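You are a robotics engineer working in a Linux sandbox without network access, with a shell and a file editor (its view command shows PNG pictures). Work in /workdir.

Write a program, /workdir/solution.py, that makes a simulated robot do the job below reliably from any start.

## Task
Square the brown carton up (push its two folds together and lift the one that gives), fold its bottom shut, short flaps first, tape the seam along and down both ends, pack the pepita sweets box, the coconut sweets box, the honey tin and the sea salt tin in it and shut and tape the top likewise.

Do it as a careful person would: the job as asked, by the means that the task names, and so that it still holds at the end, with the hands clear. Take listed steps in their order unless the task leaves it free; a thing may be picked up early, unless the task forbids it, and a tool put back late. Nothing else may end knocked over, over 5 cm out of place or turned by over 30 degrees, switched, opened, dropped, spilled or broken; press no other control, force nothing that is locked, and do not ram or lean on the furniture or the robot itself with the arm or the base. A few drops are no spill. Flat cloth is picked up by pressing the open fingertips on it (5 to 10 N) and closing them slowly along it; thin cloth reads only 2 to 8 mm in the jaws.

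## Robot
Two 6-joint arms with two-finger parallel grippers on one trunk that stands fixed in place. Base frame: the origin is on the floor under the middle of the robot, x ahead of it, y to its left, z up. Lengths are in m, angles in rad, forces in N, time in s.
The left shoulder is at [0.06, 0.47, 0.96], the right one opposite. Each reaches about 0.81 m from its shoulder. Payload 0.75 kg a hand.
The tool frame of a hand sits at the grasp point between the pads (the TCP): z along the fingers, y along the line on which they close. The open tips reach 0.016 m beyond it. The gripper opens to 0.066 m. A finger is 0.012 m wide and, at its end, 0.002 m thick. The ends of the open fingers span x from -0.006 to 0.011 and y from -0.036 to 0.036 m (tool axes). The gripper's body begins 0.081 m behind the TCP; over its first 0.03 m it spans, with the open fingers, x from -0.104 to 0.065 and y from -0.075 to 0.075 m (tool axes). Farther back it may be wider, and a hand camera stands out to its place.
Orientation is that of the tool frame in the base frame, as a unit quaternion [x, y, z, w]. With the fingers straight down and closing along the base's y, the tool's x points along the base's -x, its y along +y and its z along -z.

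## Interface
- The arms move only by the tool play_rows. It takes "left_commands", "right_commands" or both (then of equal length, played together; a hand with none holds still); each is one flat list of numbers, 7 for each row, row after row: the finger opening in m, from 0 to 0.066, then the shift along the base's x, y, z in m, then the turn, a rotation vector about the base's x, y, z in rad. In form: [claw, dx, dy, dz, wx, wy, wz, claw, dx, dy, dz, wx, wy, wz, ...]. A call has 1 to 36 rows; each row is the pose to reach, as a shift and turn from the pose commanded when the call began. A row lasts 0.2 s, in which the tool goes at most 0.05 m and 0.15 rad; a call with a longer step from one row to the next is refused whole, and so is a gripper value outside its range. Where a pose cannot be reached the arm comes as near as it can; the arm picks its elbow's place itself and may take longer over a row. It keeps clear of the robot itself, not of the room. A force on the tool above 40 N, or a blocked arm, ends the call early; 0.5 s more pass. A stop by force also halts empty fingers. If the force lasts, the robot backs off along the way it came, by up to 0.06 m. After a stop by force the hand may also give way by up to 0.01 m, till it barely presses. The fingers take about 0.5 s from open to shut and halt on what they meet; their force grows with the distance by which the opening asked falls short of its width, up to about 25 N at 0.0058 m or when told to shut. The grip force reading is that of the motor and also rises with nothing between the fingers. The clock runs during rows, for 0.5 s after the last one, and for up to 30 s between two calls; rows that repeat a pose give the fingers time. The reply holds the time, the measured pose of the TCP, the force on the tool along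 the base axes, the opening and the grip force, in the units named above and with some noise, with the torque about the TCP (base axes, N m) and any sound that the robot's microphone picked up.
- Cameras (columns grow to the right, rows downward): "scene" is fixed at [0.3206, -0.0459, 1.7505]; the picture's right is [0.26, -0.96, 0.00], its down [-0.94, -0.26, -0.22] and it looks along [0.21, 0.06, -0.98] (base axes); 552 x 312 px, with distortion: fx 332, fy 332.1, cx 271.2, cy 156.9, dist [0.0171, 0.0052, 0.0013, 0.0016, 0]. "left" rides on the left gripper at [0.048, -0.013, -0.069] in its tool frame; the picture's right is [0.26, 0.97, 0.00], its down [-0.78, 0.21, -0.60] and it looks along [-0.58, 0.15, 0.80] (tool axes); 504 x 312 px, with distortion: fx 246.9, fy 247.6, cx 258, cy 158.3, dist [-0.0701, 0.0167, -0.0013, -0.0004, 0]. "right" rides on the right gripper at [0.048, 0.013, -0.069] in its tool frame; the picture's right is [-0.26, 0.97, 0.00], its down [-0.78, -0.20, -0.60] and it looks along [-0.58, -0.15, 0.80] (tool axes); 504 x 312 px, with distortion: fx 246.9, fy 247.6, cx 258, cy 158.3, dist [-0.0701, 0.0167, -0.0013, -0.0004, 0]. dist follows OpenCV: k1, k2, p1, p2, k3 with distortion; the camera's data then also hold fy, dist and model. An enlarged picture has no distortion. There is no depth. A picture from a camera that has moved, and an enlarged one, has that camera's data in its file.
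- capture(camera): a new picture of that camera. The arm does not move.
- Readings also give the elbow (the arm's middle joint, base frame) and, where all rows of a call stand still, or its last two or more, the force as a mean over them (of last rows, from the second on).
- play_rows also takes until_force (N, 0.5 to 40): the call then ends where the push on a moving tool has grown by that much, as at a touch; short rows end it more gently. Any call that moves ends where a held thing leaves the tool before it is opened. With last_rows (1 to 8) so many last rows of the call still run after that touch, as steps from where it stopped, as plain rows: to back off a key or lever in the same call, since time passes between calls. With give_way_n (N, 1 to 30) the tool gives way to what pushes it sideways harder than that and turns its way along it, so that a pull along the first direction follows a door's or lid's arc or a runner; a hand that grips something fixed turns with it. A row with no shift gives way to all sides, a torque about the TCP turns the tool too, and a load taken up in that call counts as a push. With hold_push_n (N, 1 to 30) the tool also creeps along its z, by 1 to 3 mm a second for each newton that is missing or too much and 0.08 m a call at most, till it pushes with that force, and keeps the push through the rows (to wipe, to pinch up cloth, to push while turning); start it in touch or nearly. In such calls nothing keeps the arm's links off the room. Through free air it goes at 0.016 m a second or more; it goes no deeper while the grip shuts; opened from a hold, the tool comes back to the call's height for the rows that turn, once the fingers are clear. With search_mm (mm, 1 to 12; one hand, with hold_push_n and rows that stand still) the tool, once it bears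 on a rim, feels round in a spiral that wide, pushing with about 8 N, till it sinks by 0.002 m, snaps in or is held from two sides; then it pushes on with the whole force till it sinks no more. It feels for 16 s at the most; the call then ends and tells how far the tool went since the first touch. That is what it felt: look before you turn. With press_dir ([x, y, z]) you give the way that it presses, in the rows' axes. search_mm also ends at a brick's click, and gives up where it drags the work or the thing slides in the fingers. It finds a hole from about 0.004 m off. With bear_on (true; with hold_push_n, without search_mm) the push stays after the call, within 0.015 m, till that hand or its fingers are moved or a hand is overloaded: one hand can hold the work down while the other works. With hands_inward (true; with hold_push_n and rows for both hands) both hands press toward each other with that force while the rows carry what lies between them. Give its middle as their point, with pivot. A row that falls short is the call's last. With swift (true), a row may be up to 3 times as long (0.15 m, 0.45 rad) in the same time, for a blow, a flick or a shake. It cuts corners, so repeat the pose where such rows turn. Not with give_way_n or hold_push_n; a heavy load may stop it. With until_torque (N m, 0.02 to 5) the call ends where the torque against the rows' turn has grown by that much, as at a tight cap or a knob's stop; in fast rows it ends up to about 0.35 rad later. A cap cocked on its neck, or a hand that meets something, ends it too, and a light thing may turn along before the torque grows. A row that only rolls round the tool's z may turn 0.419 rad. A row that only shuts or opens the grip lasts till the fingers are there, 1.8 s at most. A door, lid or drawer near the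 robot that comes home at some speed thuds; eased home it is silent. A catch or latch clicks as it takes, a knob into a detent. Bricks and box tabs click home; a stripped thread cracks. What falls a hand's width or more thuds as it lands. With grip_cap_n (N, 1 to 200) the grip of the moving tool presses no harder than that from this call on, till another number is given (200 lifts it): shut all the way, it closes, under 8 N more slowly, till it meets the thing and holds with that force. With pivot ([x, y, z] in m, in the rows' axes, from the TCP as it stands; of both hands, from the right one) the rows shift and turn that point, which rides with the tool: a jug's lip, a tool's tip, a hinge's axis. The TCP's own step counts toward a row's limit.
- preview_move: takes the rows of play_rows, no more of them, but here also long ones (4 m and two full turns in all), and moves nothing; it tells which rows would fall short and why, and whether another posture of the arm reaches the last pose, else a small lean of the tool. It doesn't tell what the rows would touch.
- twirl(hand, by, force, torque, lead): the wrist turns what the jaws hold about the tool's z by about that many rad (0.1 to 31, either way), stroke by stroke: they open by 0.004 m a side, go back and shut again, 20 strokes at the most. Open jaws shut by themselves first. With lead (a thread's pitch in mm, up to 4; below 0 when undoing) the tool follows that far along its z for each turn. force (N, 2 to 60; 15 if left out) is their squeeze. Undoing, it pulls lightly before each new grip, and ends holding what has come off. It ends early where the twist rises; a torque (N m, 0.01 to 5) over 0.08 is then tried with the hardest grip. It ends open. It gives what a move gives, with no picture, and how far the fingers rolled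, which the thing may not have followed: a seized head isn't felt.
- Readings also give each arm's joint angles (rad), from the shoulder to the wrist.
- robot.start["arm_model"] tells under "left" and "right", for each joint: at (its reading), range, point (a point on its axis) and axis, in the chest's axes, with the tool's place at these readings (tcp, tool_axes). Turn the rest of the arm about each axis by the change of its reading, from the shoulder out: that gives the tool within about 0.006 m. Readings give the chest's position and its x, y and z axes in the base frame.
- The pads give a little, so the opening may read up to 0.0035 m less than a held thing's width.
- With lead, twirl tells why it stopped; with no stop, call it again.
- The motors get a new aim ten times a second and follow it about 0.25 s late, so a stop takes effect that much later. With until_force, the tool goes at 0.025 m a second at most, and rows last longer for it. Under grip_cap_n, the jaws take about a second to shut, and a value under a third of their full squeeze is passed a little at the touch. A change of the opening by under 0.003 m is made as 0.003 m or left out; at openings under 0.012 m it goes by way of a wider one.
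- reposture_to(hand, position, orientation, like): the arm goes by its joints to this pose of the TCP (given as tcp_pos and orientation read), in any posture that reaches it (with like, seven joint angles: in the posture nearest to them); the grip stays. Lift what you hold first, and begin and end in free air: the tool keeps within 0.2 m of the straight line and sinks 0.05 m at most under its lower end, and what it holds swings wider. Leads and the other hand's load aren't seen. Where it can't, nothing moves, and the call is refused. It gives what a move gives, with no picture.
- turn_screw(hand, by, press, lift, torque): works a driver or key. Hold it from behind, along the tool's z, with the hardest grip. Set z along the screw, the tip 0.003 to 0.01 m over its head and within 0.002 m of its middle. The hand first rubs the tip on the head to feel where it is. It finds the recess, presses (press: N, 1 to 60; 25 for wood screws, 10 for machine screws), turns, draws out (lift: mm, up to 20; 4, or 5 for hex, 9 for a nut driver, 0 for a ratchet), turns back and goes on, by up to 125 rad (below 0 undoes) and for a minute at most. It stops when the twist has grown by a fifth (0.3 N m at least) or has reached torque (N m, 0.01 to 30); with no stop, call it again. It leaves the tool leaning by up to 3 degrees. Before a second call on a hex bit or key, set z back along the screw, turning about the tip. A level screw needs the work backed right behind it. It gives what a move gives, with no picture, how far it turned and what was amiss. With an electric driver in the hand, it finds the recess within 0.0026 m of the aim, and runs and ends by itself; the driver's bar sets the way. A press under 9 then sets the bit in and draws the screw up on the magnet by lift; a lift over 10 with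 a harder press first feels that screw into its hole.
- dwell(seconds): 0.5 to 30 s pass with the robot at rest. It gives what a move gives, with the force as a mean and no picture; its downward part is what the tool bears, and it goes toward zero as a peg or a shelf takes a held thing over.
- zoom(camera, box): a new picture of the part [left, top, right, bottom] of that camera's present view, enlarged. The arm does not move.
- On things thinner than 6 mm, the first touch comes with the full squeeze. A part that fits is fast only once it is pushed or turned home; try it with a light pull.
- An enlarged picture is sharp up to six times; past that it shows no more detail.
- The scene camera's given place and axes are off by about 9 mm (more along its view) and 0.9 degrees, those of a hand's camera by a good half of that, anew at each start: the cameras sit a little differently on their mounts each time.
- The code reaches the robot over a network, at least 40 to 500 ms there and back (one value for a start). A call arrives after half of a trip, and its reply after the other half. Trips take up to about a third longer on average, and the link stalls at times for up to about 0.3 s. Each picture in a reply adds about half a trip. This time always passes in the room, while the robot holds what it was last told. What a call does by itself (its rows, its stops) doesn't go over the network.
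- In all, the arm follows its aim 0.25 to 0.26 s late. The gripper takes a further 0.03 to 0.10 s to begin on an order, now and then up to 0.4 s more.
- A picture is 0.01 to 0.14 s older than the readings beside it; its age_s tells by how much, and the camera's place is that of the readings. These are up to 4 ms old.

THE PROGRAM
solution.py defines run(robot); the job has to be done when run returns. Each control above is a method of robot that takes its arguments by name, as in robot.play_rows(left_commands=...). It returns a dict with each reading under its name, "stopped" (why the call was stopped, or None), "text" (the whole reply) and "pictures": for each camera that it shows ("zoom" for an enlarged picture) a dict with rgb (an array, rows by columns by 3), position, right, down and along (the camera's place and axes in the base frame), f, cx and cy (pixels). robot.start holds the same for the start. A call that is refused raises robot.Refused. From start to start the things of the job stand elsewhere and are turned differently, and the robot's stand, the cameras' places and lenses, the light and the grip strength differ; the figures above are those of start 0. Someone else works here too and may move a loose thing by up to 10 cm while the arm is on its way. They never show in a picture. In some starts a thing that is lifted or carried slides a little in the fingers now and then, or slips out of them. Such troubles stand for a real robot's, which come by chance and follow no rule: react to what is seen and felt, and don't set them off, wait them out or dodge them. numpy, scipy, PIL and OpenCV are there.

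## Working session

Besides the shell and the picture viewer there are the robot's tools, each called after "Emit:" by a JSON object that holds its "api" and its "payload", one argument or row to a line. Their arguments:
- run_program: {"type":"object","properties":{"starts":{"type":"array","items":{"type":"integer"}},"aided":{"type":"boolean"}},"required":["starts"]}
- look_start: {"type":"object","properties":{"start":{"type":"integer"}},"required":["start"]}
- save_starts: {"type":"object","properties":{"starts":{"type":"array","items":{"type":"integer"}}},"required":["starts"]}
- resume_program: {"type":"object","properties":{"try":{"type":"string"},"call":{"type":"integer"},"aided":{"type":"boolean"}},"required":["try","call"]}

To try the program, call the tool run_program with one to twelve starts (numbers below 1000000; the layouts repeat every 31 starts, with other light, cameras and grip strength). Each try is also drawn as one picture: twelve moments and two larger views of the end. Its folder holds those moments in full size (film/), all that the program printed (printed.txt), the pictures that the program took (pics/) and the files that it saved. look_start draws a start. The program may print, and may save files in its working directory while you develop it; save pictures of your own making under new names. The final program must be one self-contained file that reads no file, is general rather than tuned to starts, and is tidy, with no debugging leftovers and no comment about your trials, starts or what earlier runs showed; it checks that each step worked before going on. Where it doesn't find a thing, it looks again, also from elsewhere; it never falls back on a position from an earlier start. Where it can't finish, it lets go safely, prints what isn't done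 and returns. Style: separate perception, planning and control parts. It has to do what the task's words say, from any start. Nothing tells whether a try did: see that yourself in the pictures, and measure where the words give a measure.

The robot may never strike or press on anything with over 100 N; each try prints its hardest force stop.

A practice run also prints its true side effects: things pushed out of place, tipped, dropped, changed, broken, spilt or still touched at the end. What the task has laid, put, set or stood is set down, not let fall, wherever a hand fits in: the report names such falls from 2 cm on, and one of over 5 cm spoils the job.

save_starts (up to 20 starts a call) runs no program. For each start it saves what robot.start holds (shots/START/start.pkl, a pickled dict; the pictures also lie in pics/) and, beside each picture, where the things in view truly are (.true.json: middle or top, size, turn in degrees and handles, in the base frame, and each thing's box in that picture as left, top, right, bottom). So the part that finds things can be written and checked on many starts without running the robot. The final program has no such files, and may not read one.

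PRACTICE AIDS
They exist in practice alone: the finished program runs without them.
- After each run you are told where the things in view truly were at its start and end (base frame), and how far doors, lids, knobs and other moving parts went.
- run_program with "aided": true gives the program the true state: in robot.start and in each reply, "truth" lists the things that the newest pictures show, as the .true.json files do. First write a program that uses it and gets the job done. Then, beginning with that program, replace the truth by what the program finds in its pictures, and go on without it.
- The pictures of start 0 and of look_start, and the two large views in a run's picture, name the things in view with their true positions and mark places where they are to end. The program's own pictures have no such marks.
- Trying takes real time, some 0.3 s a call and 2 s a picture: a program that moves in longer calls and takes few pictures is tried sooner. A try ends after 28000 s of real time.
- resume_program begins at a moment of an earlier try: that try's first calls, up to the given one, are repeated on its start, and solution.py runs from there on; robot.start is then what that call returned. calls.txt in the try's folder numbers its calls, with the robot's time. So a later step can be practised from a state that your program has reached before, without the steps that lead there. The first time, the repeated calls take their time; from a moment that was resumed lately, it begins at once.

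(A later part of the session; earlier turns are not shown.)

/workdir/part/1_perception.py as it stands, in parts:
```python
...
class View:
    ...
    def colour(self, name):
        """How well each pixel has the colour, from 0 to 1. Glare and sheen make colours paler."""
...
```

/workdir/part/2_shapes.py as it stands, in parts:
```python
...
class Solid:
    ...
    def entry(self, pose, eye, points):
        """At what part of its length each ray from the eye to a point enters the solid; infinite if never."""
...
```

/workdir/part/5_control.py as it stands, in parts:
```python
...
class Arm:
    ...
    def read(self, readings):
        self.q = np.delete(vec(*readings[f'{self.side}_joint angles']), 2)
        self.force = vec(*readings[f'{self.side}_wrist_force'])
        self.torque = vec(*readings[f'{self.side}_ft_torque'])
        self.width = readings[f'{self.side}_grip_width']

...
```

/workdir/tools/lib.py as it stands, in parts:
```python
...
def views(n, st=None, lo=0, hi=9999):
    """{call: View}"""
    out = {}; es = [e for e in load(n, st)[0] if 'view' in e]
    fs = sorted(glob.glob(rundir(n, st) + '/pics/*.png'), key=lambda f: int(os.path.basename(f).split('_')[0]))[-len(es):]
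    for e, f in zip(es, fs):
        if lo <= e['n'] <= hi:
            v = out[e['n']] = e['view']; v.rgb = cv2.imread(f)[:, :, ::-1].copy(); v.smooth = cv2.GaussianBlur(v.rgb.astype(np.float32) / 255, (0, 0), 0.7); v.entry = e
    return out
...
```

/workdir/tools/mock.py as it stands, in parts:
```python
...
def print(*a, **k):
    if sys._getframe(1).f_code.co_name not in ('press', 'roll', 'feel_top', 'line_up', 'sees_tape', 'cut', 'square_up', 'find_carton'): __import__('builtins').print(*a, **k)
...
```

```bash
cd /workdir; cat > /tmp/a.py <<'E'
exec(open('/workdir/tools/lib.py').read())
V=views(83,15); ims=[]
for m,v in V.items():
    if m>366 and 'find_gun' in v.entry['where'] and v.camera=='right' if hasattr(v,'camera') else False:
        red=v.colour('red'); 
        if (red>.6).sum()>30:
            n,l,st,c=cv2.connectedComponentsWithStats((red>.6).astype(np.uint8)); ims.append((m,v))
print([m for m,v in ims], [k for k in vars(v)])
E
python3 /tmp/a.py | cut -c1-400; cat part/1_perception.py; sed -n 1,75p part/2_shapes.py
```

```text
[418, 422, 426, 476, 535, 539, 593, 597, 601] ['camera', 'joints', 'rgb', 'size', 'focal', 'middle', 'distortion', 'told_pose', 'pose', 'balls', 'screens', 'smooth', '_colours', 'entry']
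# ======================================================================================================
# Perception: pictures
# ======================================================================================================

# Each colour's range of hue, of saturation and of brightness.
COLOURS = {
    'card': ((20, 44), (0.28, 0.75), (0.03, 1.1)),
    'tape': ((20, 40), (0.61, 1.1), (0.1, 1.1)),
    'yellow': ((36, 54), (0.6, 1.1), (0.2, 1.1)),
    'lime': ((58, 110), (0.28, 1.1), (0.1, 1.1)),
    'blue': ((190, 235), (0.25, 1.1), (0.1, 1.1)),
    'pink': ((-30, 16), (0.16, 1.1), (0.1, 1.1)),
    'red': ((-12, 15), (0.45, 1.1), (0.1, 1.1)),
    'black': ((-200, 200), (-1, 2), (-1, 0.24)),
    'table': ((62, 170), (0.05, 0.34), (0.14, 1.1)),
}


def within(value, low, high, softness):
    return np.clip(np.minimum(value - low, high - value) / softness + 0.5, 0, 1)


class View:
    """A picture with its camera's pose, and what stood in front of the things when it was taken."""

    def __init__(self, picture, camera, joints=None):
        self.camera, self.joints = camera, joints
        self.rgb = np.ascontiguousarray(picture['rgb'], np.uint8)
        self.size = vec(self.rgb.shape[1], self.rgb.shape[0])
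        self.focal = vec(picture['f'], picture.get('fy') or picture['f'])
        self.middle = vec(picture['cx'], picture['cy'])
        self.distortion = np.zeros(5) if picture.get('dist') is None else vec(*picture['dist'])
        self.told_pose = at(picture['position'])
        axes = np.column_stack([picture['right'], picture['down'], picture['along']])
        self.told_pose[:3, :3] = Rotation.from_matrix(axes).as_matrix()
        self.pose = self.told_pose
        self.balls = np.zeros((0, 3)), np.zeros(0)
        self.screens = []
        self.smooth = cv2.GaussianBlur(self.rgb.astype(np.float32) / 255, (0, 0), 0.7)
        self._colours = {}

    @property
    def eye(self):
        return place_of(self.pose)

    def pixels(self, points):
        local = (points - self.eye) @ self.pose[:3, :3]
        x, y = np.moveaxis(local[..., :2] / np.maximum(local[..., 2:], 1e-4), -1, 0).clip(-9, 9)
        k1, k2, p1, p2, _ = self.distortion
        r2 = np.minimum(x * x + y * y, 2.5)
        gain = 1 + k1 * r2 + k2 * r2 * r2 + 2 * p1 * y + 2 * p2 * x
        return np.stack([x * gain + p2 * r2, y * gain + p1 * r2], -1) * self.focal + self.middle

    def slopes(self, pixels):
        """The directions of the pixels' rays, as x / z and y / z in the camera's axes."""
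        lens = np.eye(3)
        lens[:2, :2], lens[:2, 2] = np.diag(self.focal), self.middle
        return cv2.undistortPoints(np.asarray(pixels, float)[:, None], lens, self.distortion)[:, 0]

    def sees(self, points):
        """Whether each point is in the picture and not behind the robot or a screen."""
        pixels = self.pixels(points)
        rays = points - self.eye
        seen = ((pixels > 2) & (pixels < self.size - 3)).all(-1) & (rays @ self.pose[:3, 2] > 0.02)
        centres, radii = self.balls[0] - self.eye, self.balls[1] * 1.15
        apart = length(centres) > radii + 0.012
        centres, radii = centres[apart], radii[apart]
        along = unit(rays) @ centres.T
        crossed = (length(centres) ** 2 - along ** 2 < radii ** 2) & (along > 0) & (along < length(rays)[:, None])
        for solid, pose in self.screens:
            seen &= ~(solid.entry(pose, self.eye, points) < 1)
        return seen & ~crossed.any(1)

    def colour(self, name):
        """How well each pixel has the colour, from 0 to 1. Glare and sheen make colours paler."""
        if name not in self._colours:
            hue, saturation, brightness = cv2.split(cv2.cvtColor(self.smooth, cv2.COLOR_RGB2HSV))
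            hues, saturations, brightnesses = COLOURS[name]
            glare = within(brightness, 0.985, 2, 0.02)
            sheen = within(brightness, 0.68, 2, 0.15) * (name == 'red')
            leeway = np.ptp(hues) / 2 + (0 if name == 'table' else 20) * glare
            self._colours[name] = (within(wrapped(hue - np.mean(hues)), -leeway, leeway, 5)
                                   * within(saturation * (1 + 0.6 * np.maximum(glare, sheen)), saturations[0], 9, 0.07)
                                   * within(saturation, -9, saturations[1], 0.07)
                                   * within(brightness, *brightnesses, 0.06)).astype(np.float32)
        return self._colours[name]


def sampled(image, pixels):
    return cv2.remap(image, pixels.astype(np.float32), None, cv2.INTER_LINEAR, borderMode=cv2.BORDER_REPLICATE)


# ======================================================================================================
# Perception: where the arms and the cameras truly are
# ======================================================================================================

class Calibration:
    """The errors of both arms and of all three cameras, found from pictures of the same marks."""

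    ARM = [0.015] * 3 + [0.05] * 3 + [0.002] * 3 + [0.007] * 3
    HAND_CAMERA = [0.004, 0.004, 0.007] + [0.006] * 3
    SPREAD = np.array((ARM + HAND_CAMERA) * 2 + [0.012] * 3 + [0.015] * 3)
    FIRST = {'left': 0, 'right': 18, 'scene': 24}

    def __init__(self, errors=np.zeros(42)):
        self.errors = errors

    def arm(self, side):
        return Kinematics(side, self.errors[self.FIRST[side]:][:12])

    def camera_poses(self, views):
        poses = np.array([view.told_pose for view in views])
        for camera in {view.camera for view in views}:
            own = [i for i, view in enumerate(views) if view.camera == camera]
            error = self.errors[self.FIRST[camera] + 12:][:6]
            carrier = np.eye(4)
            if camera != 'scene':
                q = np.array([views[i].joints for i in own])
                carrier = self.arm(camera).hand(q) @ inverse(Kinematics(camera).hand(q))
            poses[own] = carrier @ poses[own] @ at(error[:3]) @ turned(error[3:])
        return poses


def marks_in(view):
    """Distinct spots of a picture, away from the dark robot: their rays' slopes and their looks."""
    grey = (255 * (cv2.cvtColor(view.rgb, cv2.COLOR_RGB2GRAY) / 255) ** 0.7).astype(np.uint8)
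    dark = ((view.smooth.max(2) < 0.36) & (np.ptp(view.smooth, axis=2) < 0.06)).astype(np.uint8)
    dark = cv2.dilate(cv2.erode(dark, np.ones((9, 9))), np.ones((19, 19)))
    spots, looks = cv2.SIFT_create(1200, contrastThreshold=0.02).detectAndCompute(grey, 1 - dark)
    if len(spots) < 2:
        return np.zeros((2, 2)), np.zeros((2, 128))
    return view.slopes(np.array([spot.pt for spot in spots]) - 0.25), np.sqrt(looks / looks.sum(1, keepdims=True))


def paired(view_a, marks_a, view_b, marks_b):
    """The marks that two pictures share, as pairs of their numbers."""
    likeness = marks_a[1] @ marks_b[1].T
    best = likeness.argmax(1)
    second, first = np.partition(likeness, -2, axis=1)[:, -2:].T
    a = np.flatnonzero((likeness.argmax(0)[best] == np.arange(len(best))) & (1 - first < 0.64 * (1 - second)))
    rays = [unit(np.c_[slopes, np.ones(len(a))] @ view.pose[:3, :3].T)
            for view, slopes in ((view_a, marks_a[0][a]), (view_b, marks_b[0][best[a]]))]
    a = a[np.abs(np.cross(*rays) @ unit(view_b.eye - view_a.eye)) < 0.15]
    if len(a) >= 12 and length(view_b.eye - view_a.eye) > 0.01:
        _, fits = cv2.findEssentialMat(marks_a[0][a], marks_b[0][best[a]], np.eye(3), cv2.USAC_MAGSAC, 0.999, 0.005)
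        if fits is not None and fits.sum() >= 12:
            return np.c_[a, best[a]][fits[:, 0] > 0]
    return np.zeros((0, 2), int)


def sightings(views):
    """For each sighting of a mark that three or more pictures show: the picture, the mark and the slopes."""
    marks = [marks_in(view) for view in views]
    first = np.cumsum([0] + [len(slopes) for slopes, _ in marks])
    picture = np.repeat(np.arange(len(views)), np.diff(first))
    pairs = [paired(views[i], marks[i], views[j], marks[j]) + first[[i, j]]
             for i, j in itertools.combinations(range(len(views)), 2)]
    mark, members = np.arange(first[-1]), {}
    for i, j in np.vstack(sorted(pairs, key=len, reverse=True)):
        one, other = members.get(mark[i], {picture[i]: i}), members.get(mark[j], {picture[j]: j})
        if not one.keys() & other.keys():
            mark[list(other.values())] = mark[i]
            members[mark[i]] = {**one, **other}
    kept = np.bincount(mark)[mark] >= 3
    return picture[kept], np.unique(mark[kept], return_inverse=True)[1], np.vstack([s for s, _ in marks])[kept]


def summed_by(index, values):
    sums = np.zeros((index.max() + 1,) + values.shape[1:])
    np.add.at(sums, index, values)
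    return sums


def block_rows(blocks, columns, count):
    """A sparse matrix with one block in each block row."""
    shape = len(blocks) * blocks.shape[1], count * blocks.shape[2]
    return sparse.bsr_matrix((blocks, columns, np.arange(len(blocks) + 1)), shape=shape).tocsr()


def camera_rates(errors, views):
    """The cameras' poses, and how they shift and turn with each of the errors."""
    poses = Calibration(errors).camera_poses(views)
    nudged = np.array([Calibration(errors + step).camera_poses(views) for step in np.eye(len(errors)) * 1e-5])
    spin = (nudged @ inverse(poses))[..., (2, 0, 1), (1, 2, 0)]
    return poses, np.concatenate([place_of(nudged - poses), spin], -1).reshape(len(errors), -1).T / 1e-5


def calibrated(views):
    """Bundle adjustment. Gives the calibration, the well seen marks, and the largest doubt about a joint."""
    picture, mark, slopes = sightings(views)
    if len(mark) < 300:
        return Calibration(), np.zeros((0, 3)), math.inf
    focal = np.array([view.focal[0] for view in views])[picture]
    errors, count, prior = np.zeros(42), mark.max() + 1, Calibration.SPREAD ** -2.0
    poses = Calibration().camera_poses(views)[picture]
    rays = unit(np.einsum('nij,nj->ni', poses[:, :3, :3], np.c_[slopes, np.ones(len(mark))]))
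    across = 1.002 * np.eye(3) - rays[:, :, None] * rays[:, None]
    points = np.linalg.solve(summed_by(mark, across), summed_by(mark, across @ (place_of(poses) + rays)[..., None]))
    points = points[..., 0]
    for scale in (20, 20, 10, 10, 5, 3, 2, 1, 1, 0.7, 0.7, 0.7, 0.7):
        poses, rates = camera_rates(errors, views)
        to_camera = np.swapaxes(poses[picture, :3, :3], 1, 2)
        rays = points[mark] - place_of(poses)[picture]
        local = np.einsum('nij,nj->ni', to_camera, rays)
        depth = np.maximum(local[:, 2:], 0.05)
        miss = local[:, :2] / depth - slopes
        off = length(miss) * focal / scale
        weight = (local[:, 2] > 0.05) * focal / scale / np.sqrt(1 + off ** 2) / (1 + (off / 3) ** 2)
        by_point = to_camera[:, :2] - (local[:, :2] / depth)[..., None] * to_camera[:, 2:]
        by_point *= (weight[:, None] / depth)[..., None]
        by_pose = block_rows(np.concatenate([-by_point, np.cross(by_point, rays[:, None])], 2), picture, len(views))
        doubts = np.linalg.inv(np.eye(3) + summed_by(mark, np.swapaxes(by_point, 1, 2) @ by_point))
        by_point, give = block_rows(by_point, mark, count), block_rows(doubts, np.arange(count), count)
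        miss = (miss * weight[:, None]).ravel()
        mixed, pull = by_pose.T @ by_point, by_point.T @ miss
        firmness = rates.T @ ((by_pose.T @ by_pose - mixed @ give @ mixed.T) @ rates) + np.diag(prior)
        step = -np.linalg.solve(firmness, rates.T @ (by_pose.T @ miss - mixed @ (give @ pull)) + errors * prior)
        errors = errors + step
        points = points - (give @ (pull + mixed.T @ (rates @ step))).reshape(-1, 3)
    points = points[(np.trace(doubts, axis1=1, axis2=2) < 0.012 ** 2) & (summed_by(mark, off < 1.5) >= 3)]
    return Calibration(errors), points, np.sqrt(np.diag(np.linalg.inv(firmness)))[[3, 4, 21, 22]].max()


# ======================================================================================================
# Perception: the things' shapes, and finding them in pictures
# ======================================================================================================

class Solid:
    """A convex prism of one colour. A shape is a list of solids, each with its pose."""

    def __init__(self, outline, low, high, colour=None):
        self.colour = colour
        ring = np.c_[outline, np.zeros(len(outline))]
        ahead = np.roll(ring, -1, 0)
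        sides = unit(np.cross(ahead - ring, Z))
        self.normals = np.vstack([sides, Z, -Z])
        self.reaches = np.r_[(sides * ring).sum(1), high, -low]
        self.corners = np.vstack([ring + low * Z, ring + high * Z])
        edges = [(a + z * Z, b + z * Z, side, cap) for z, cap in ((low, -Z), (high, Z))
                 for a, b, side in zip(ring, ahead, sides)]
        edges += zip(ring + low * Z, ring + high * Z, sides, np.roll(sides, 1, 0))
        spacing = length(np.ptp(self.corners, axis=0)) / 50 + 0.004
        self.edges = np.array([(a + (b - a) * part, unit(b - a), one, other) for a, b, one, other in edges
                               for part in np.linspace(0, 1, int(length(b - a) / spacing) + 3)[1:-1]])
        middle = ring.mean(0)
        rim = np.vstack([ring, (ring + ahead) / 2])[::max(1, len(ring) // 4)] - middle
        self.top = np.vstack([middle + rim * part + high * Z for part in (0.45, 0.85)])

    def entry(self, pose, eye, points):
        """At what part of its length each ray from the eye to a point enters the solid; infinite if never."""
        start, rays = moved(inverse(pose), [eye])[0], (points - eye) @ inverse(pose)[:3, :3].T
        rates = rays @ self.normals.T + 1e-12
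        parts = (self.reaches - self.normals @ start) / rates
        enter, leave = np.where(rates < 0, parts, 0).max(1), np.where(rates > 0, parts, np.inf).min(1)
        return np.where(enter < leave, enter, np.inf)


def block(half_x, half_y, low, high, colour=None):
    return Solid([(half_x, half_y), (-half_x, half_y), (-half_x, -half_y), (half_x, -half_y)], low, high, colour)


def cylinder(radius, low, high, colour):
    angles = np.radians(np.arange(0, 360, 15))
    return Solid(1.004 * radius * np.c_[np.cos(angles), np.sin(angles)], low, high, colour)


def placed(shape, pose):
    return [(solid, pose @ own) for solid, own in shape]


def upright(x, y, z, yaw):
    return shift(x, y, z) @ about_z(yaw)


def spotted(shape, poses, views):
    """For each of many poses, how well the tops of the shape's solids have their colours there."""
    votes, counts = np.zeros(len(poses)), np.zeros(len(poses))
    for solid, own in shape:
        cells, cell = np.unique(np.round(moved(poses @ own, solid.top) / 0.004).astype(int) @ [1, 1024, 1024 ** 2],
                                return_inverse=True)
        points = (((cells[:, None] + 512 * 1025) // [1, 1024, 1024 ** 2]) % 1024 - [512, 512, 0]) * 0.004
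        seen = np.array([view.sees(points) for view in views])
        pixels = [np.clip(np.round(view.pixels(points)), 0, view.size - 1).astype(int).T for view in views]
        match = np.array([view.colour(solid.colour)[v, u] for view, (u, v) in zip(views, pixels)])
        votes += (seen * match).sum(0)[cell].reshape(len(poses), -1).mean(1)
        counts += seen.sum(0)[cell].reshape(len(poses), -1).mean(1)
    return votes / (counts + 0.25 * len(shape))


STEPS = np.linspace(-1, 1, 61)


def edge_evidence(shape, view, reach):
    """Look across each visible edge of the shape, as far as `reach`, for a step in the picture.

    Gives the edge points' numbers, the directions looked along and how edge-like the picture is at STEPS.
    """
    owner = np.concatenate([[i] * len(solid.edges) for i, (solid, _) in enumerate(shape)])
```

```bash
cd /workdir; ls; wc -l part/*.py; ls runs | tail -8
```

```text
__pycache__
backup
exp
part
pics
runs
shots
solution.py
src
start0
tools
   193 part/0_geometry.py
   223 part/1_perception.py
   356 part/2_shapes.py
   168 part/3_planning.py
   319 part/4_strokes.py
   222 part/4z_plans.py
   288 part/5_control.py
   179 part/6_lookout.py
   481 part/7_job.py
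  2429 total
082_start10
082_start4
082_start6
082_start8
083_start10
083_start11
083_start13
083_start15
```

```bash
cd /workdir; cat part/7_job.py
```

```text
# ======================================================================================================
# The job
# ======================================================================================================

TRIES = 5


class Job:
    def __init__(self, robot):
        self.rig = Rig(robot)
        self.planner = Planner(self.rig.arms)
        self.lookout = Lookout(self.rig, self.planner)
        self.left, self.right = self.rig.arms.values()
        self.plans = Plans(self.planner, NOMINAL_TABLE_Z, 0.0)
        self.carton = self.gun_home = None
        self.setbacks = 0

    def attempt(self, step, *arguments):
        """Do a step. After a setback the hands withdraw, and the step begins again from what is seen then."""
        for self.setbacks in range(TRIES):
            try:
                step(*arguments)
                return True
            except Setback as setback:
                print(f'Setback: {setback}')
                self.withdraw()
        return False

    def withdraw(self):
        for side, arm in self.rig.arms.items():
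            with contextlib.suppress(Setback):
                if arm.width > arm.opening + 0.0005:
                    self.rig.grip(side, min(arm.width + 0.02, OPEN))
                arm.hold_nothing()
                self.rig.move(side, self.plans.retreat(side, arm.goal, arm.opening), 0.06)
            with contextlib.suppress(Setback):
                self.lookout.go(side, RESTING)

    def approach(self, side, path, opening, touching=('carton',)):
        """Bring a hand to the start of a path, in a posture from which it can follow all of it."""
        ease, q = self.planner.rated(side, path, opening, touching)
        if ease < -0.3:
            raise Setback(f'the {side} hand has no room or reach')
        self.rig.arms[side].opening = opening
        self.lookout.go(side, q)

    def grasp(self, side, name, path, opening, width, force=200, clear=0.06):
        """Close a hand on a thing of about this width at the start of the path along which it is to go."""
        self.approach(side, joined(backed(path[0], clear), path), opening, [name, 'carton'])
        self.rig.move(side, backed(path[0], 0.8 * clear))
        self.rig.settle(side)
        self.lookout.confirm(name, [side])
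        self.rig.move(side, path[0], 0.06)
        self.rig.settle(side)
        if name in GOODS:
            self.lookout.confirm(name, [side])
        self.rig.grip(side, 0, force)
        if abs(self.rig.arms[side].width + 0.002 - width) > 0.005:
            raise Setback(f'the {side} hand has missed the {name}')

    def let_go(self, side, opening, clear=0.06):
        self.rig.grip(side, opening)
        self.rig.move(side, backed(self.rig.arms[side].goal, clear))

    def drag(self, side, name, path, opening):
        """Press the fingertips on a thing and draw it along. Gives the shift."""
        self.approach(side, hovering(path), opening, [name])
        self.lookout.confirm(name, [side])
        self.rig.move(side, path[0], 0.06)
        self.rig.move(side, path[0], push=-6 * Z)
        self.rig.move(side, path, 0.06, -6 * Z)
        self.rig.move(side, raised(path[-1], 0.05))
        return path[-1] @ inverse(path[0])

    def squeeze(self, paths, force, speed=0.05):
        """Lead both hands along their paths while they push toward each other. Gives their distance."""
        toward = unit(place_of(joined(paths['right'])[-1] - joined(paths['left'])[-1]))
        self.rig.follow(paths, speed, {'left': force * toward, 'right': -force * toward})
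        return length(place_of(self.left.pose - self.right.pose))

    def look_around(self):
        self.lookout.survey()
        self.plans = Plans(self.planner, self.lookout.table_z, self.lookout.table_front)
        self.gun_home = self.lookout.poses['tape gun']

    def find_carton(self, *how, **options):
        self.lookout.note('carton', self.carton.shape, self.carton.pose)
        self.carton = self.lookout.find_carton(self.carton, *how, **options)

    def find_gun(self):
        return self.lookout.find('tape gun', TAPE_GUN, ['right'], range(-50, 51, 10), 0.17)

    def slide_gun(self, gun, spot):
        path = slid(gun, spot) @ ON_HANDLE
        self.grasp('right', 'tape gun', path, 0.05, 0.024)
        self.rig.move('right', path)
        self.let_go('right', 0.05)
        self.lookout.note('tape gun', TAPE_GUN, spot)

    def make_room(self):
        gun = self.find_gun()
        self.slide_gun(gun, self.plans.gun_aside(gun))

    def feel_table(self, poses):
        """How much higher than expected each hand, with its closed tips, finds the table under its pose."""
        level = self.lookout.table_z + 0.0012
        down = {side: raised(pose, level - 0.002 - pose[2, 3]) for side, pose in poses.items()}
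        self.rig.follow(down, 0.05)
        self.rig.follow(down, pushes=dict.fromkeys(poses, -5 * Z))
        return {side: self.rig.arms[side].pose[2, 3] - level for side in poses}

    def square_up(self):
        flat = self.lookout.find('carton', FLAT_CARTON, SIDES, range(-45, 46, 6), 0.2)
        drag = self.plans.dragging_flat(flat)
        if drag is not None:
            self.lookout.note('carton', FLAT_CARTON, self.drag('right', 'carton', drag, OPEN) @ flat)
            flat = self.lookout.find('carton', FLAT_CARTON, SIDES, range(-45, 46, 6), 0.2)
        bed, holds = self.plans.squaring(flat, self.plans.work_pose(ON_FLAPS))
        for side in SIDES:
            self.approach(side, squaring(side, holds[side], flat, bed), 0)
        self.lookout.confirm('carton', [])
        mark('folds')
        lifts = self.feel_table({side: flat @ in_fold(side, holds[side][0], gap=0.014) for side in SIDES})
        lifts['right'] += (0, -0.0015, 0.0015)[self.setbacks % 3]

        def folds(wall, gap=0.0):
            return {side: raised(flat @ in_fold(side, holds[side][0], wall, gap=gap), lifts[side]) for side in SIDES}

        for gap in (0.009, 0.005):
            self.rig.follow(folds(2, gap), 0.03)
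            self.rig.settle(*SIDES, tolerance=0.0007)
        misses = dict.fromkeys(SIDES, 0.0)
        for _ in range(3):
            self.rig.follow({side: raised(path, -misses[side]) for side, path in folds(2, (0.005, -0.001)).items()}, 0.02)
            errors = {side: self.rig.arms[side].pose[2, 3] - pose[2, 3] for side, pose in folds(2).items()}
            print('seat', [round(float(e * 1e3), 1) for e in errors.values()], end=' ')
            if max(map(abs, errors.values())) < 0.0008:
                break
            misses = {side: misses[side] + 0.8 * errors[side] for side in SIDES}
        span = self.squeeze({side: raised(path, -misses[side]) for side, path in folds([2, 2, 2, 2.5]).items()}, 12)
        self.squeeze(folds(15), 12, 0.025)
        gain = span - self.squeeze(folds(30), 8)
        state('30 %.4f %.4f' % (span, gain))
        if not 0.004 < gain < 0.022:
            self.squeeze(folds([15, 3]), 8)
            self.squeeze(folds(2, 0.01), 0)
            raise Setback('the fold has not given')
        self.squeeze(folds([40, 50]), 4)
        self.squeeze(folds([60, 70, LIFTED]), 4)
        paths = {side: overbending(side, holds[side], flat, bed) for side in SIDES}
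        for i, force in enumerate((4, 4, 4, 2, 1, 0, 0)):
            self.squeeze({side: raised(paths[side][i], lifts[side]) for side in SIDES}, force, 0.07)
            if i == 2:
                self.rig.wait(12)
        self.rig.follow({side: backed(arm.goal, 0.04) for side, arm in self.rig.arms.items()})
        self.carton = Carton(bed @ LYING)

    def stand_up(self):
        standing = Carton(self.plans.work_pose(ON_FLAPS))
        self.find_carton(others=[standing] * bool(self.setbacks))
        if not self.carton.stands:
            lying, path = self.carton, self.plans.stand_up(self.carton, standing.pose)
            self.grasp('right', 'carton', path, 0.04, CARD, clear=0.045)
            self.rig.move('right', path, 0.08)
            state('up')
            self.let_go('right', 0.03, 0.045)
            self.carton = standing
            self.find_carton(others=[lying])
        if not self.carton.stands:
            raise Setback('the carton has fallen back')

    def begin(self, name):
        """Bring the hand that does a stroke over its start. Gives the rest of its path."""
        side, opening = STROKES[name][:2]
        path = self.carton.pose @ self.plans.stroke(name, self.carton.pose)
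        self.approach(side, path, opening)
        self.rig.settle(side)
        return path[1:]

    def bear_down(self, side, path, pushes):
        """Lead a hand that pushes on a flap through its poses, harder where it lags behind."""
        for pose, push in zip(path, pushes):
            for effort in (1, 1.35):
                self.rig.move(side, pose, 0.05, effort * (push if np.ndim(push) else -push * Z))
                lag = self.rig.arms[side].pose[2, 3] - pose[2, 3]
                if lag < 0.007:
                    break
            if lag > 0.016:
                raise Setback('a flap has jammed')

    def fold_long(self, flap, path):
        borne = np.array(RIGHT_FOLD)[:, :1] > self.carton.upper[flap] - 15 * (self.carton.upper[flap] < 15)
        self.bear_down(SIDES[flap == RIGHT], path, borne * LONG_PUSHES @ (self.carton.pose @ HINGES[flap])[:3, :3].T)
        self.note_flaps({flap: 90})

    def note_flaps(self, angles):
        self.carton = self.carton._replace(upper=tuple(angles.get(*item) for item in enumerate(self.carton.upper)))
        self.lookout.note('carton', self.carton.shape, self.carton.pose)

    def fold_short(self, flap, name):
        side, path = STROKES[name].side, self.begin(name)
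        self.lookout.confirm('carton', [])
        self.bear_down(side, path, SHORT_PUSHES)
        self.rig.move(side, easing_off(path))
        self.note_flaps({flap: 48})
        self.find_carton(SIDES, 0.05)
        compare('creased'); mark('creased')
        if self.carton.upper[flap] < 30:
            raise Setback(f'could not {name}')

    def nip_near_flap(self, deeper):
        """Bend the near flap so far into the carton that it springs back no farther than to shut."""
        path = raised(self.begin('nip the near flap'), -deeper)
        self.lookout.confirm('carton', ['right'])
        self.rig.move('right', path[:3], 0.06)
        self.bear_down('right', path[3:5], (4, 4))
        self.rig.settle('right', tolerance=0.002)
        self.rig.move('right', path[4], push=-2 * Z)
        self.rig.grip('right', 0.017)
        self.rig.wait(6)
        state('nipped %.4f' % self.right.width)
        self.rig.grip('right', ASTRIDE)
        self.rig.move('right', raised(path[4], 0.1))
        self.note_flaps({NEAR: 90})
        self.find_carton(SIDES, 0.05)
        compare('nipped'); mark('nipped')

    def fold_short_flaps(self, height):
        for flap, name in ((FAR, 'fold the far flap'), (NEAR, 'fold the near flap')):
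            if self.carton.upper[flap] < 30:
                self.keep_in_reach(height)
                self.fold_short(flap, name)
        for deeper in (0, 0.004, 0.008, 0.012):
            if self.carton.upper[NEAR] < 85:
                self.keep_in_reach(height)
                self.nip_near_flap(deeper)
        if self.carton.upper[NEAR] < 84:
            raise Setback('the near flap does not stay down')
        self.keep_in_reach(height, late=True)

    def hold_far_flap(self):
        """The right hand brings the far flap down while the left backs the carton. Gives where it came from."""
        back, far = self.begin('back the carton'), self.begin('hold the far flap')
        start = self.right.goal
        self.lookout.confirm('carton', ['right'])
        self.rig.move('left', back, 0.05)
        self.bear_down('right', far, (0, 0, 1, 3, 4.5))
        self.rig.settle('right', tolerance=0.002)
        self.rig.move('left', backed(back[-1], 0.03))
        self.note_flaps({FAR: 95})
        return start

    def fold_long_flaps(self):
        """Fold the left flap onto the far one while that is held down, then the right flap, which then holds both."""
        way_out = self.hold_far_flap() if self.carton.upper[RIGHT] < 25 else None
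        left = self.begin('fold the left flap')
        if self.carton.upper[LEFT] < 33:
            self.fold_long(LEFT, left)
            self.rig.move('left', left[len(LEFT_FOLD):-5], 0.07)
        self.bear_down('left', left[-5:], (0, 0, 2, 4, 7))
        self.note_flaps({FAR: 90, LEFT: 90})
        state('locked')
        if way_out is not None:
            self.rig.move('right', joined(backed(self.right.goal, 0.04), raised(way_out, 0.01)))
        self.fold_long(RIGHT, self.begin('fold the right flap'))
        self.rig.follow({'left': raised(left[-1], 0.025), 'right': self.right.goal}, 0.04, {'right': -13 * Z})

    def hold_flaps(self):
        """The left hand takes over holding the long flaps shut. Gives its later way aside, in the carton's frame."""
        path = self.begin('hold the flaps')
        way_aside = inverse(self.carton.pose) @ path[1:]
        self.bear_down('left', path[:1], [4])
        self.rig.follow({'left': self.left.goal, 'right': self.right.goal}, pushes={'left': -14 * Z})
        self.rig.move('right', self.plans.retreat('right', self.right.goal, 0) if self.right.opening else
                      raised(self.right.goal, 0.06))
        state('held')
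        self.find_carton(['right'], 0.03)
        if min(self.carton.upper[LEFT::2]) < 68:
            raise Setback('a long flap has sprung open')
        return way_aside

    def tape_seam(self, way_aside):
        """Take up the tape gun, lay a strip and put the gun down, the last also after a setback."""
        pose, gun = self.carton.pose, self.find_gun()
        spot = self.plans.hoisting_spot(gun, pose)
        sliding, rising = slid(gun, spot) @ ON_HANDLE, hoisting(spot) @ ON_HANDLE
        there, back = carrying_gun(spot, pose)
        self.grasp('right', 'tape gun', joined(sliding, rising, there, pose @ taping(), back), 0.05, 0.024)
        taper = Taper(self.lookout, pose, (0, 0.005, -0.005)[self.setbacks % 3])
        self.lookout.forget('tape gun')
        self.rig.move('right', sliding)
        self.bear_gun(0.4, rising[:-1])
        self.bear_gun(1, joined(rising[-1], there))
        mark('hoisted')
        slide = 0.0
        try:
            slide = self.lookout.gun_slide()
            if slide > 0.035:
                raise Setback('the tape gun has slid in the fingers')
            slide = 0.0
            self.lay_tape(taper, pose @ way_aside)
        except Slip:
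            raise
        except Setback:
            taper.unbroken = False
            self.bear_gun(1, raised(self.right.goal, max(back[0, 2, 3] - self.right.goal[2, 3], 0.01)))
        self.rig.move('left', raised(self.left.goal, 0.06))
        self.put_gun_down(*(path @ inverse(ON_HANDLE) @ shift(-slide) @ ON_HANDLE for path in (back, rising, sliding)))
        self.lookout.note('tape gun', TAPE_GUN, gun)
        self.find_carton()
        if not (self.lookout.sees_tape(self.carton) and taper.unbroken):
            raise Setback('the tape has gaps')

    def put_gun_down(self, back, rising, sliding):
        self.bear_gun(1, joined(back, rising[-1]))
        self.bear_gun(0.4, rising[-2:0:-1])
        self.bear_gun(0, rising[0])
        self.rig.move('right', sliding[::-1])
        self.let_go('right', 0.05)

    def lay_tape(self, taper, way_aside):
        legs = self.plans.tape_legs(self.carton.pose)
        print('flat', legs['down'][0][2], end=' ')
        taper.line_up(legs['beside'])
        taper.line_up(legs['to the far wall'], swivel=1.3)
        taper.roll(legs['up'], -X, 5.4)
        taper.line_up(legs['to the top'])
        taper.roll(legs['over'], -Z, 8.3)
        self.rig.move('left', self.left.goal)
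        self.rig.move('left', way_aside, 0.06)
        taper.roll(legs['along'], -Z, 8.3)
        taper.line_up(legs['to the near wall'])
        taper.roll(legs['down'], X, 5.4)
        taper.cut(legs['cut'])
        taper.fly(legs['off'], joined_on=False)

    def put_gun_back(self):
        for _ in range(3):
            gun = self.find_gun()
            if length(place_of(gun - self.gun_home)) < 0.015 and abs(yaw_of(gun @ inverse(self.gun_home))) < 8:
                return
            self.slide_gun(gun, self.gun_home)
        raise Setback('the tape gun is not in its place')

    def bear_gun(self, share, path):
        """Move the right hand while it bears this share of the tape gun's weight."""
        self.right.load, self.right.carried = [(6, share * GUN_MASS, GUN_BALANCE)], CARRIED_GUN if share else ()
        self.right.contact = place_of(inverse(ON_HANDLE) @ ROLLER) * bool(share)
        self.rig.move('right', path, 0.08)

    def turn_over(self):
        if self.setbacks:
            self.find_carton()
        if self.carton.lower == SHUT:
            return
        end, paths = self.plans.turning(self.carton.pose)
        for side, opening in zip(SIDES, (0, OPEN)):
            self.approach(side, joined(*paths[side]), opening)
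        self.rig.follow({side: paths[side][0][1] for side in SIDES})
        self.rig.settle(*SIDES)
        self.lookout.confirm('carton', [])
        self.rig.follow({side: paths[side][0][2] for side in SIDES}, 0.04)
        span = self.squeeze({side: paths[side][0][[2, 2]] for side in SIDES}, 7)
        state('squeezed %.4f' % span)
        if self.squeeze({side: paths[side][1][:8] for side in SIDES}, 7, 0.07) < span - 0.015:
            raise Setback('the carton has slipped from between the hands')
        state('turned %.4f' % length(place_of(self.left.pose - self.right.pose)))
        self.carton = Carton(end, lower=SHUT)
        self.squeeze({side: paths[side][1][8] for side in SIDES}, 7, 0.04)
        self.rig.follow({side: paths[side][1][9] for side in SIDES}, 0.05)
        self.rig.follow({side: paths[side][1][10] for side in SIDES})
        self.find_carton()

    def move_carton(self, end):
        path = self.plans.shifting(self.carton, end)
        self.grasp('right', 'carton', path, 0.04, CARD)
        self.rig.move('right', path, 0.07)
        self.rig.settle('right')
        self.let_go('right', 0.03)
        self.carton = self.carton._replace(pose=end)
        self.find_carton()
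        compare('moved'); mark('moved')

    def move_for_packing(self):
        if self.setbacks:
            self.find_carton()
        self.move_carton(self.plans.packing_pose())

    def keep_in_reach(self, height, late=False):
        """Bring the carton to the best place for the work, unless it stands nearly as well."""
        ease = self.plans.work_ease(self.carton.pose, late)
        if ease < 0.3:
            best = self.plans.work_pose(height, late)
            if ease < 0.3 * self.plans.work_ease(best, late):
                self.move_carton(best)

    def seal(self, height):
        if self.setbacks or height == ON_BOTTOM:
            held = self.carton
            self.note_flaps({flap: min(held.upper[flap], SPRUNG) for flap in (LEFT, RIGHT)})
            self.find_carton(others=[held] * (held.upper != self.carton.upper))
        if max(self.carton.upper[LEFT::2]) < 25:
            self.fold_short_flaps(height)
        self.fold_long_flaps()
        mark('shut')
        self.tape_seam(self.hold_flaps())

    @contextlib.contextmanager
    def carrying(self, side, name, path):
        """Take one of the goods at the path's start. After a setback it is set down there again."""
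        self.grasp(side, name, path, OPEN, np.ptp(GOODS[name].corners[:, 1]), 9 if name.endswith('box') else 16)
        arm = self.rig.arms[side]
        try:
            yield
        except Setback:
            if arm.width > 0.02:
                self.rig.move(side, joined(raised(arm.goal, path[1, 2, 3] - arm.goal[2, 3]), path[1::-1]), 0.06)
            raise

    def hand_over(self, name, pose):
        self.lookout.go('right', RESTING)
        if not self.plans.grips(name, pose):
            self.lookout.note_good(name, self.drag('left', name, self.plans.dragging_box(name, pose), 0.035) @ pose)
            pose = self.lookout.find_good(name, ['left'])
        path = self.plans.handing_over(name, pose, self.carton.pose)
        with self.carrying('left', name, path):
            self.rig.move('left', path[:-1], 0.08)
            self.rig.move('left', path[-1], 0.05, -2 * Z)
        self.let_go('left', OPEN)
        self.lookout.note_good(name, path[-1] @ inverse(path[0]) @ pose)

    def put_in(self, name):
        self.lookout.go('left', RESTING)
        path = self.plans.pack(name, self.lookout.find_good(name, ['right']), self.carton.pose)
        with self.carrying('right', name, path):
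            self.rig.move('right', path[:3], 0.08)
            self.rig.settle('right')
            self.lookout.confirm('carton', [])
            mark('over')
            self.bear_down('right', path[3:], (0, 0, 0, 0))
            self.rig.settle('right', tolerance=0.002)
        state('low %.4f' % self.right.width); goods(name)
        self.rig.grip('right', self.right.width + 0.01)
        self.rig.move('right', joined(raised(path[-1], 0.03), path[4:1:-1]))

    def pack(self, name):
        if self.setbacks:
            self.find_carton()
        with contextlib.suppress(Unseen):      # what is not on the table any more may be in the carton
            pose = self.lookout.find_good(name, ['left'])
            if self.plans.within_reach(name, pose, self.carton.pose) < 0.4:
                self.hand_over(name, pose)
            self.put_in(name)
        self.find_carton(['right'], 0.03)
        self.lookout.find_packed(name)
        goods(name); mark(name)

    def steps(self):
        yield 'find the things', self.look_around
        yield 'make room', self.make_room
        yield 'square the carton up', self.square_up
        yield 'stand it up', self.stand_up
        yield 'shut and tape its bottom', self.seal, ON_FLAPS
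        yield 'turn it over', self.turn_over
        yield 'move it to be packed', self.move_for_packing
        for name in SLOTS:
            yield f'pack the {name}', self.pack, name
        yield 'shut and tape its top', self.seal, ON_BOTTOM
        yield 'put the tape gun back', self.put_gun_back

    def run(self, first=0):
        steps = list(self.steps())[first:]
        while steps and self.attempt(*steps[0][1:]):
            mark(steps[0][0]); compare(steps[0][0][:12])
            del steps[0]
        self.withdraw()
        print('Not done: ' + '; '.join(step[0] for step in steps) if steps else 'The carton is packed and taped shut.')


def run(robot):
    Job(robot).run()
```

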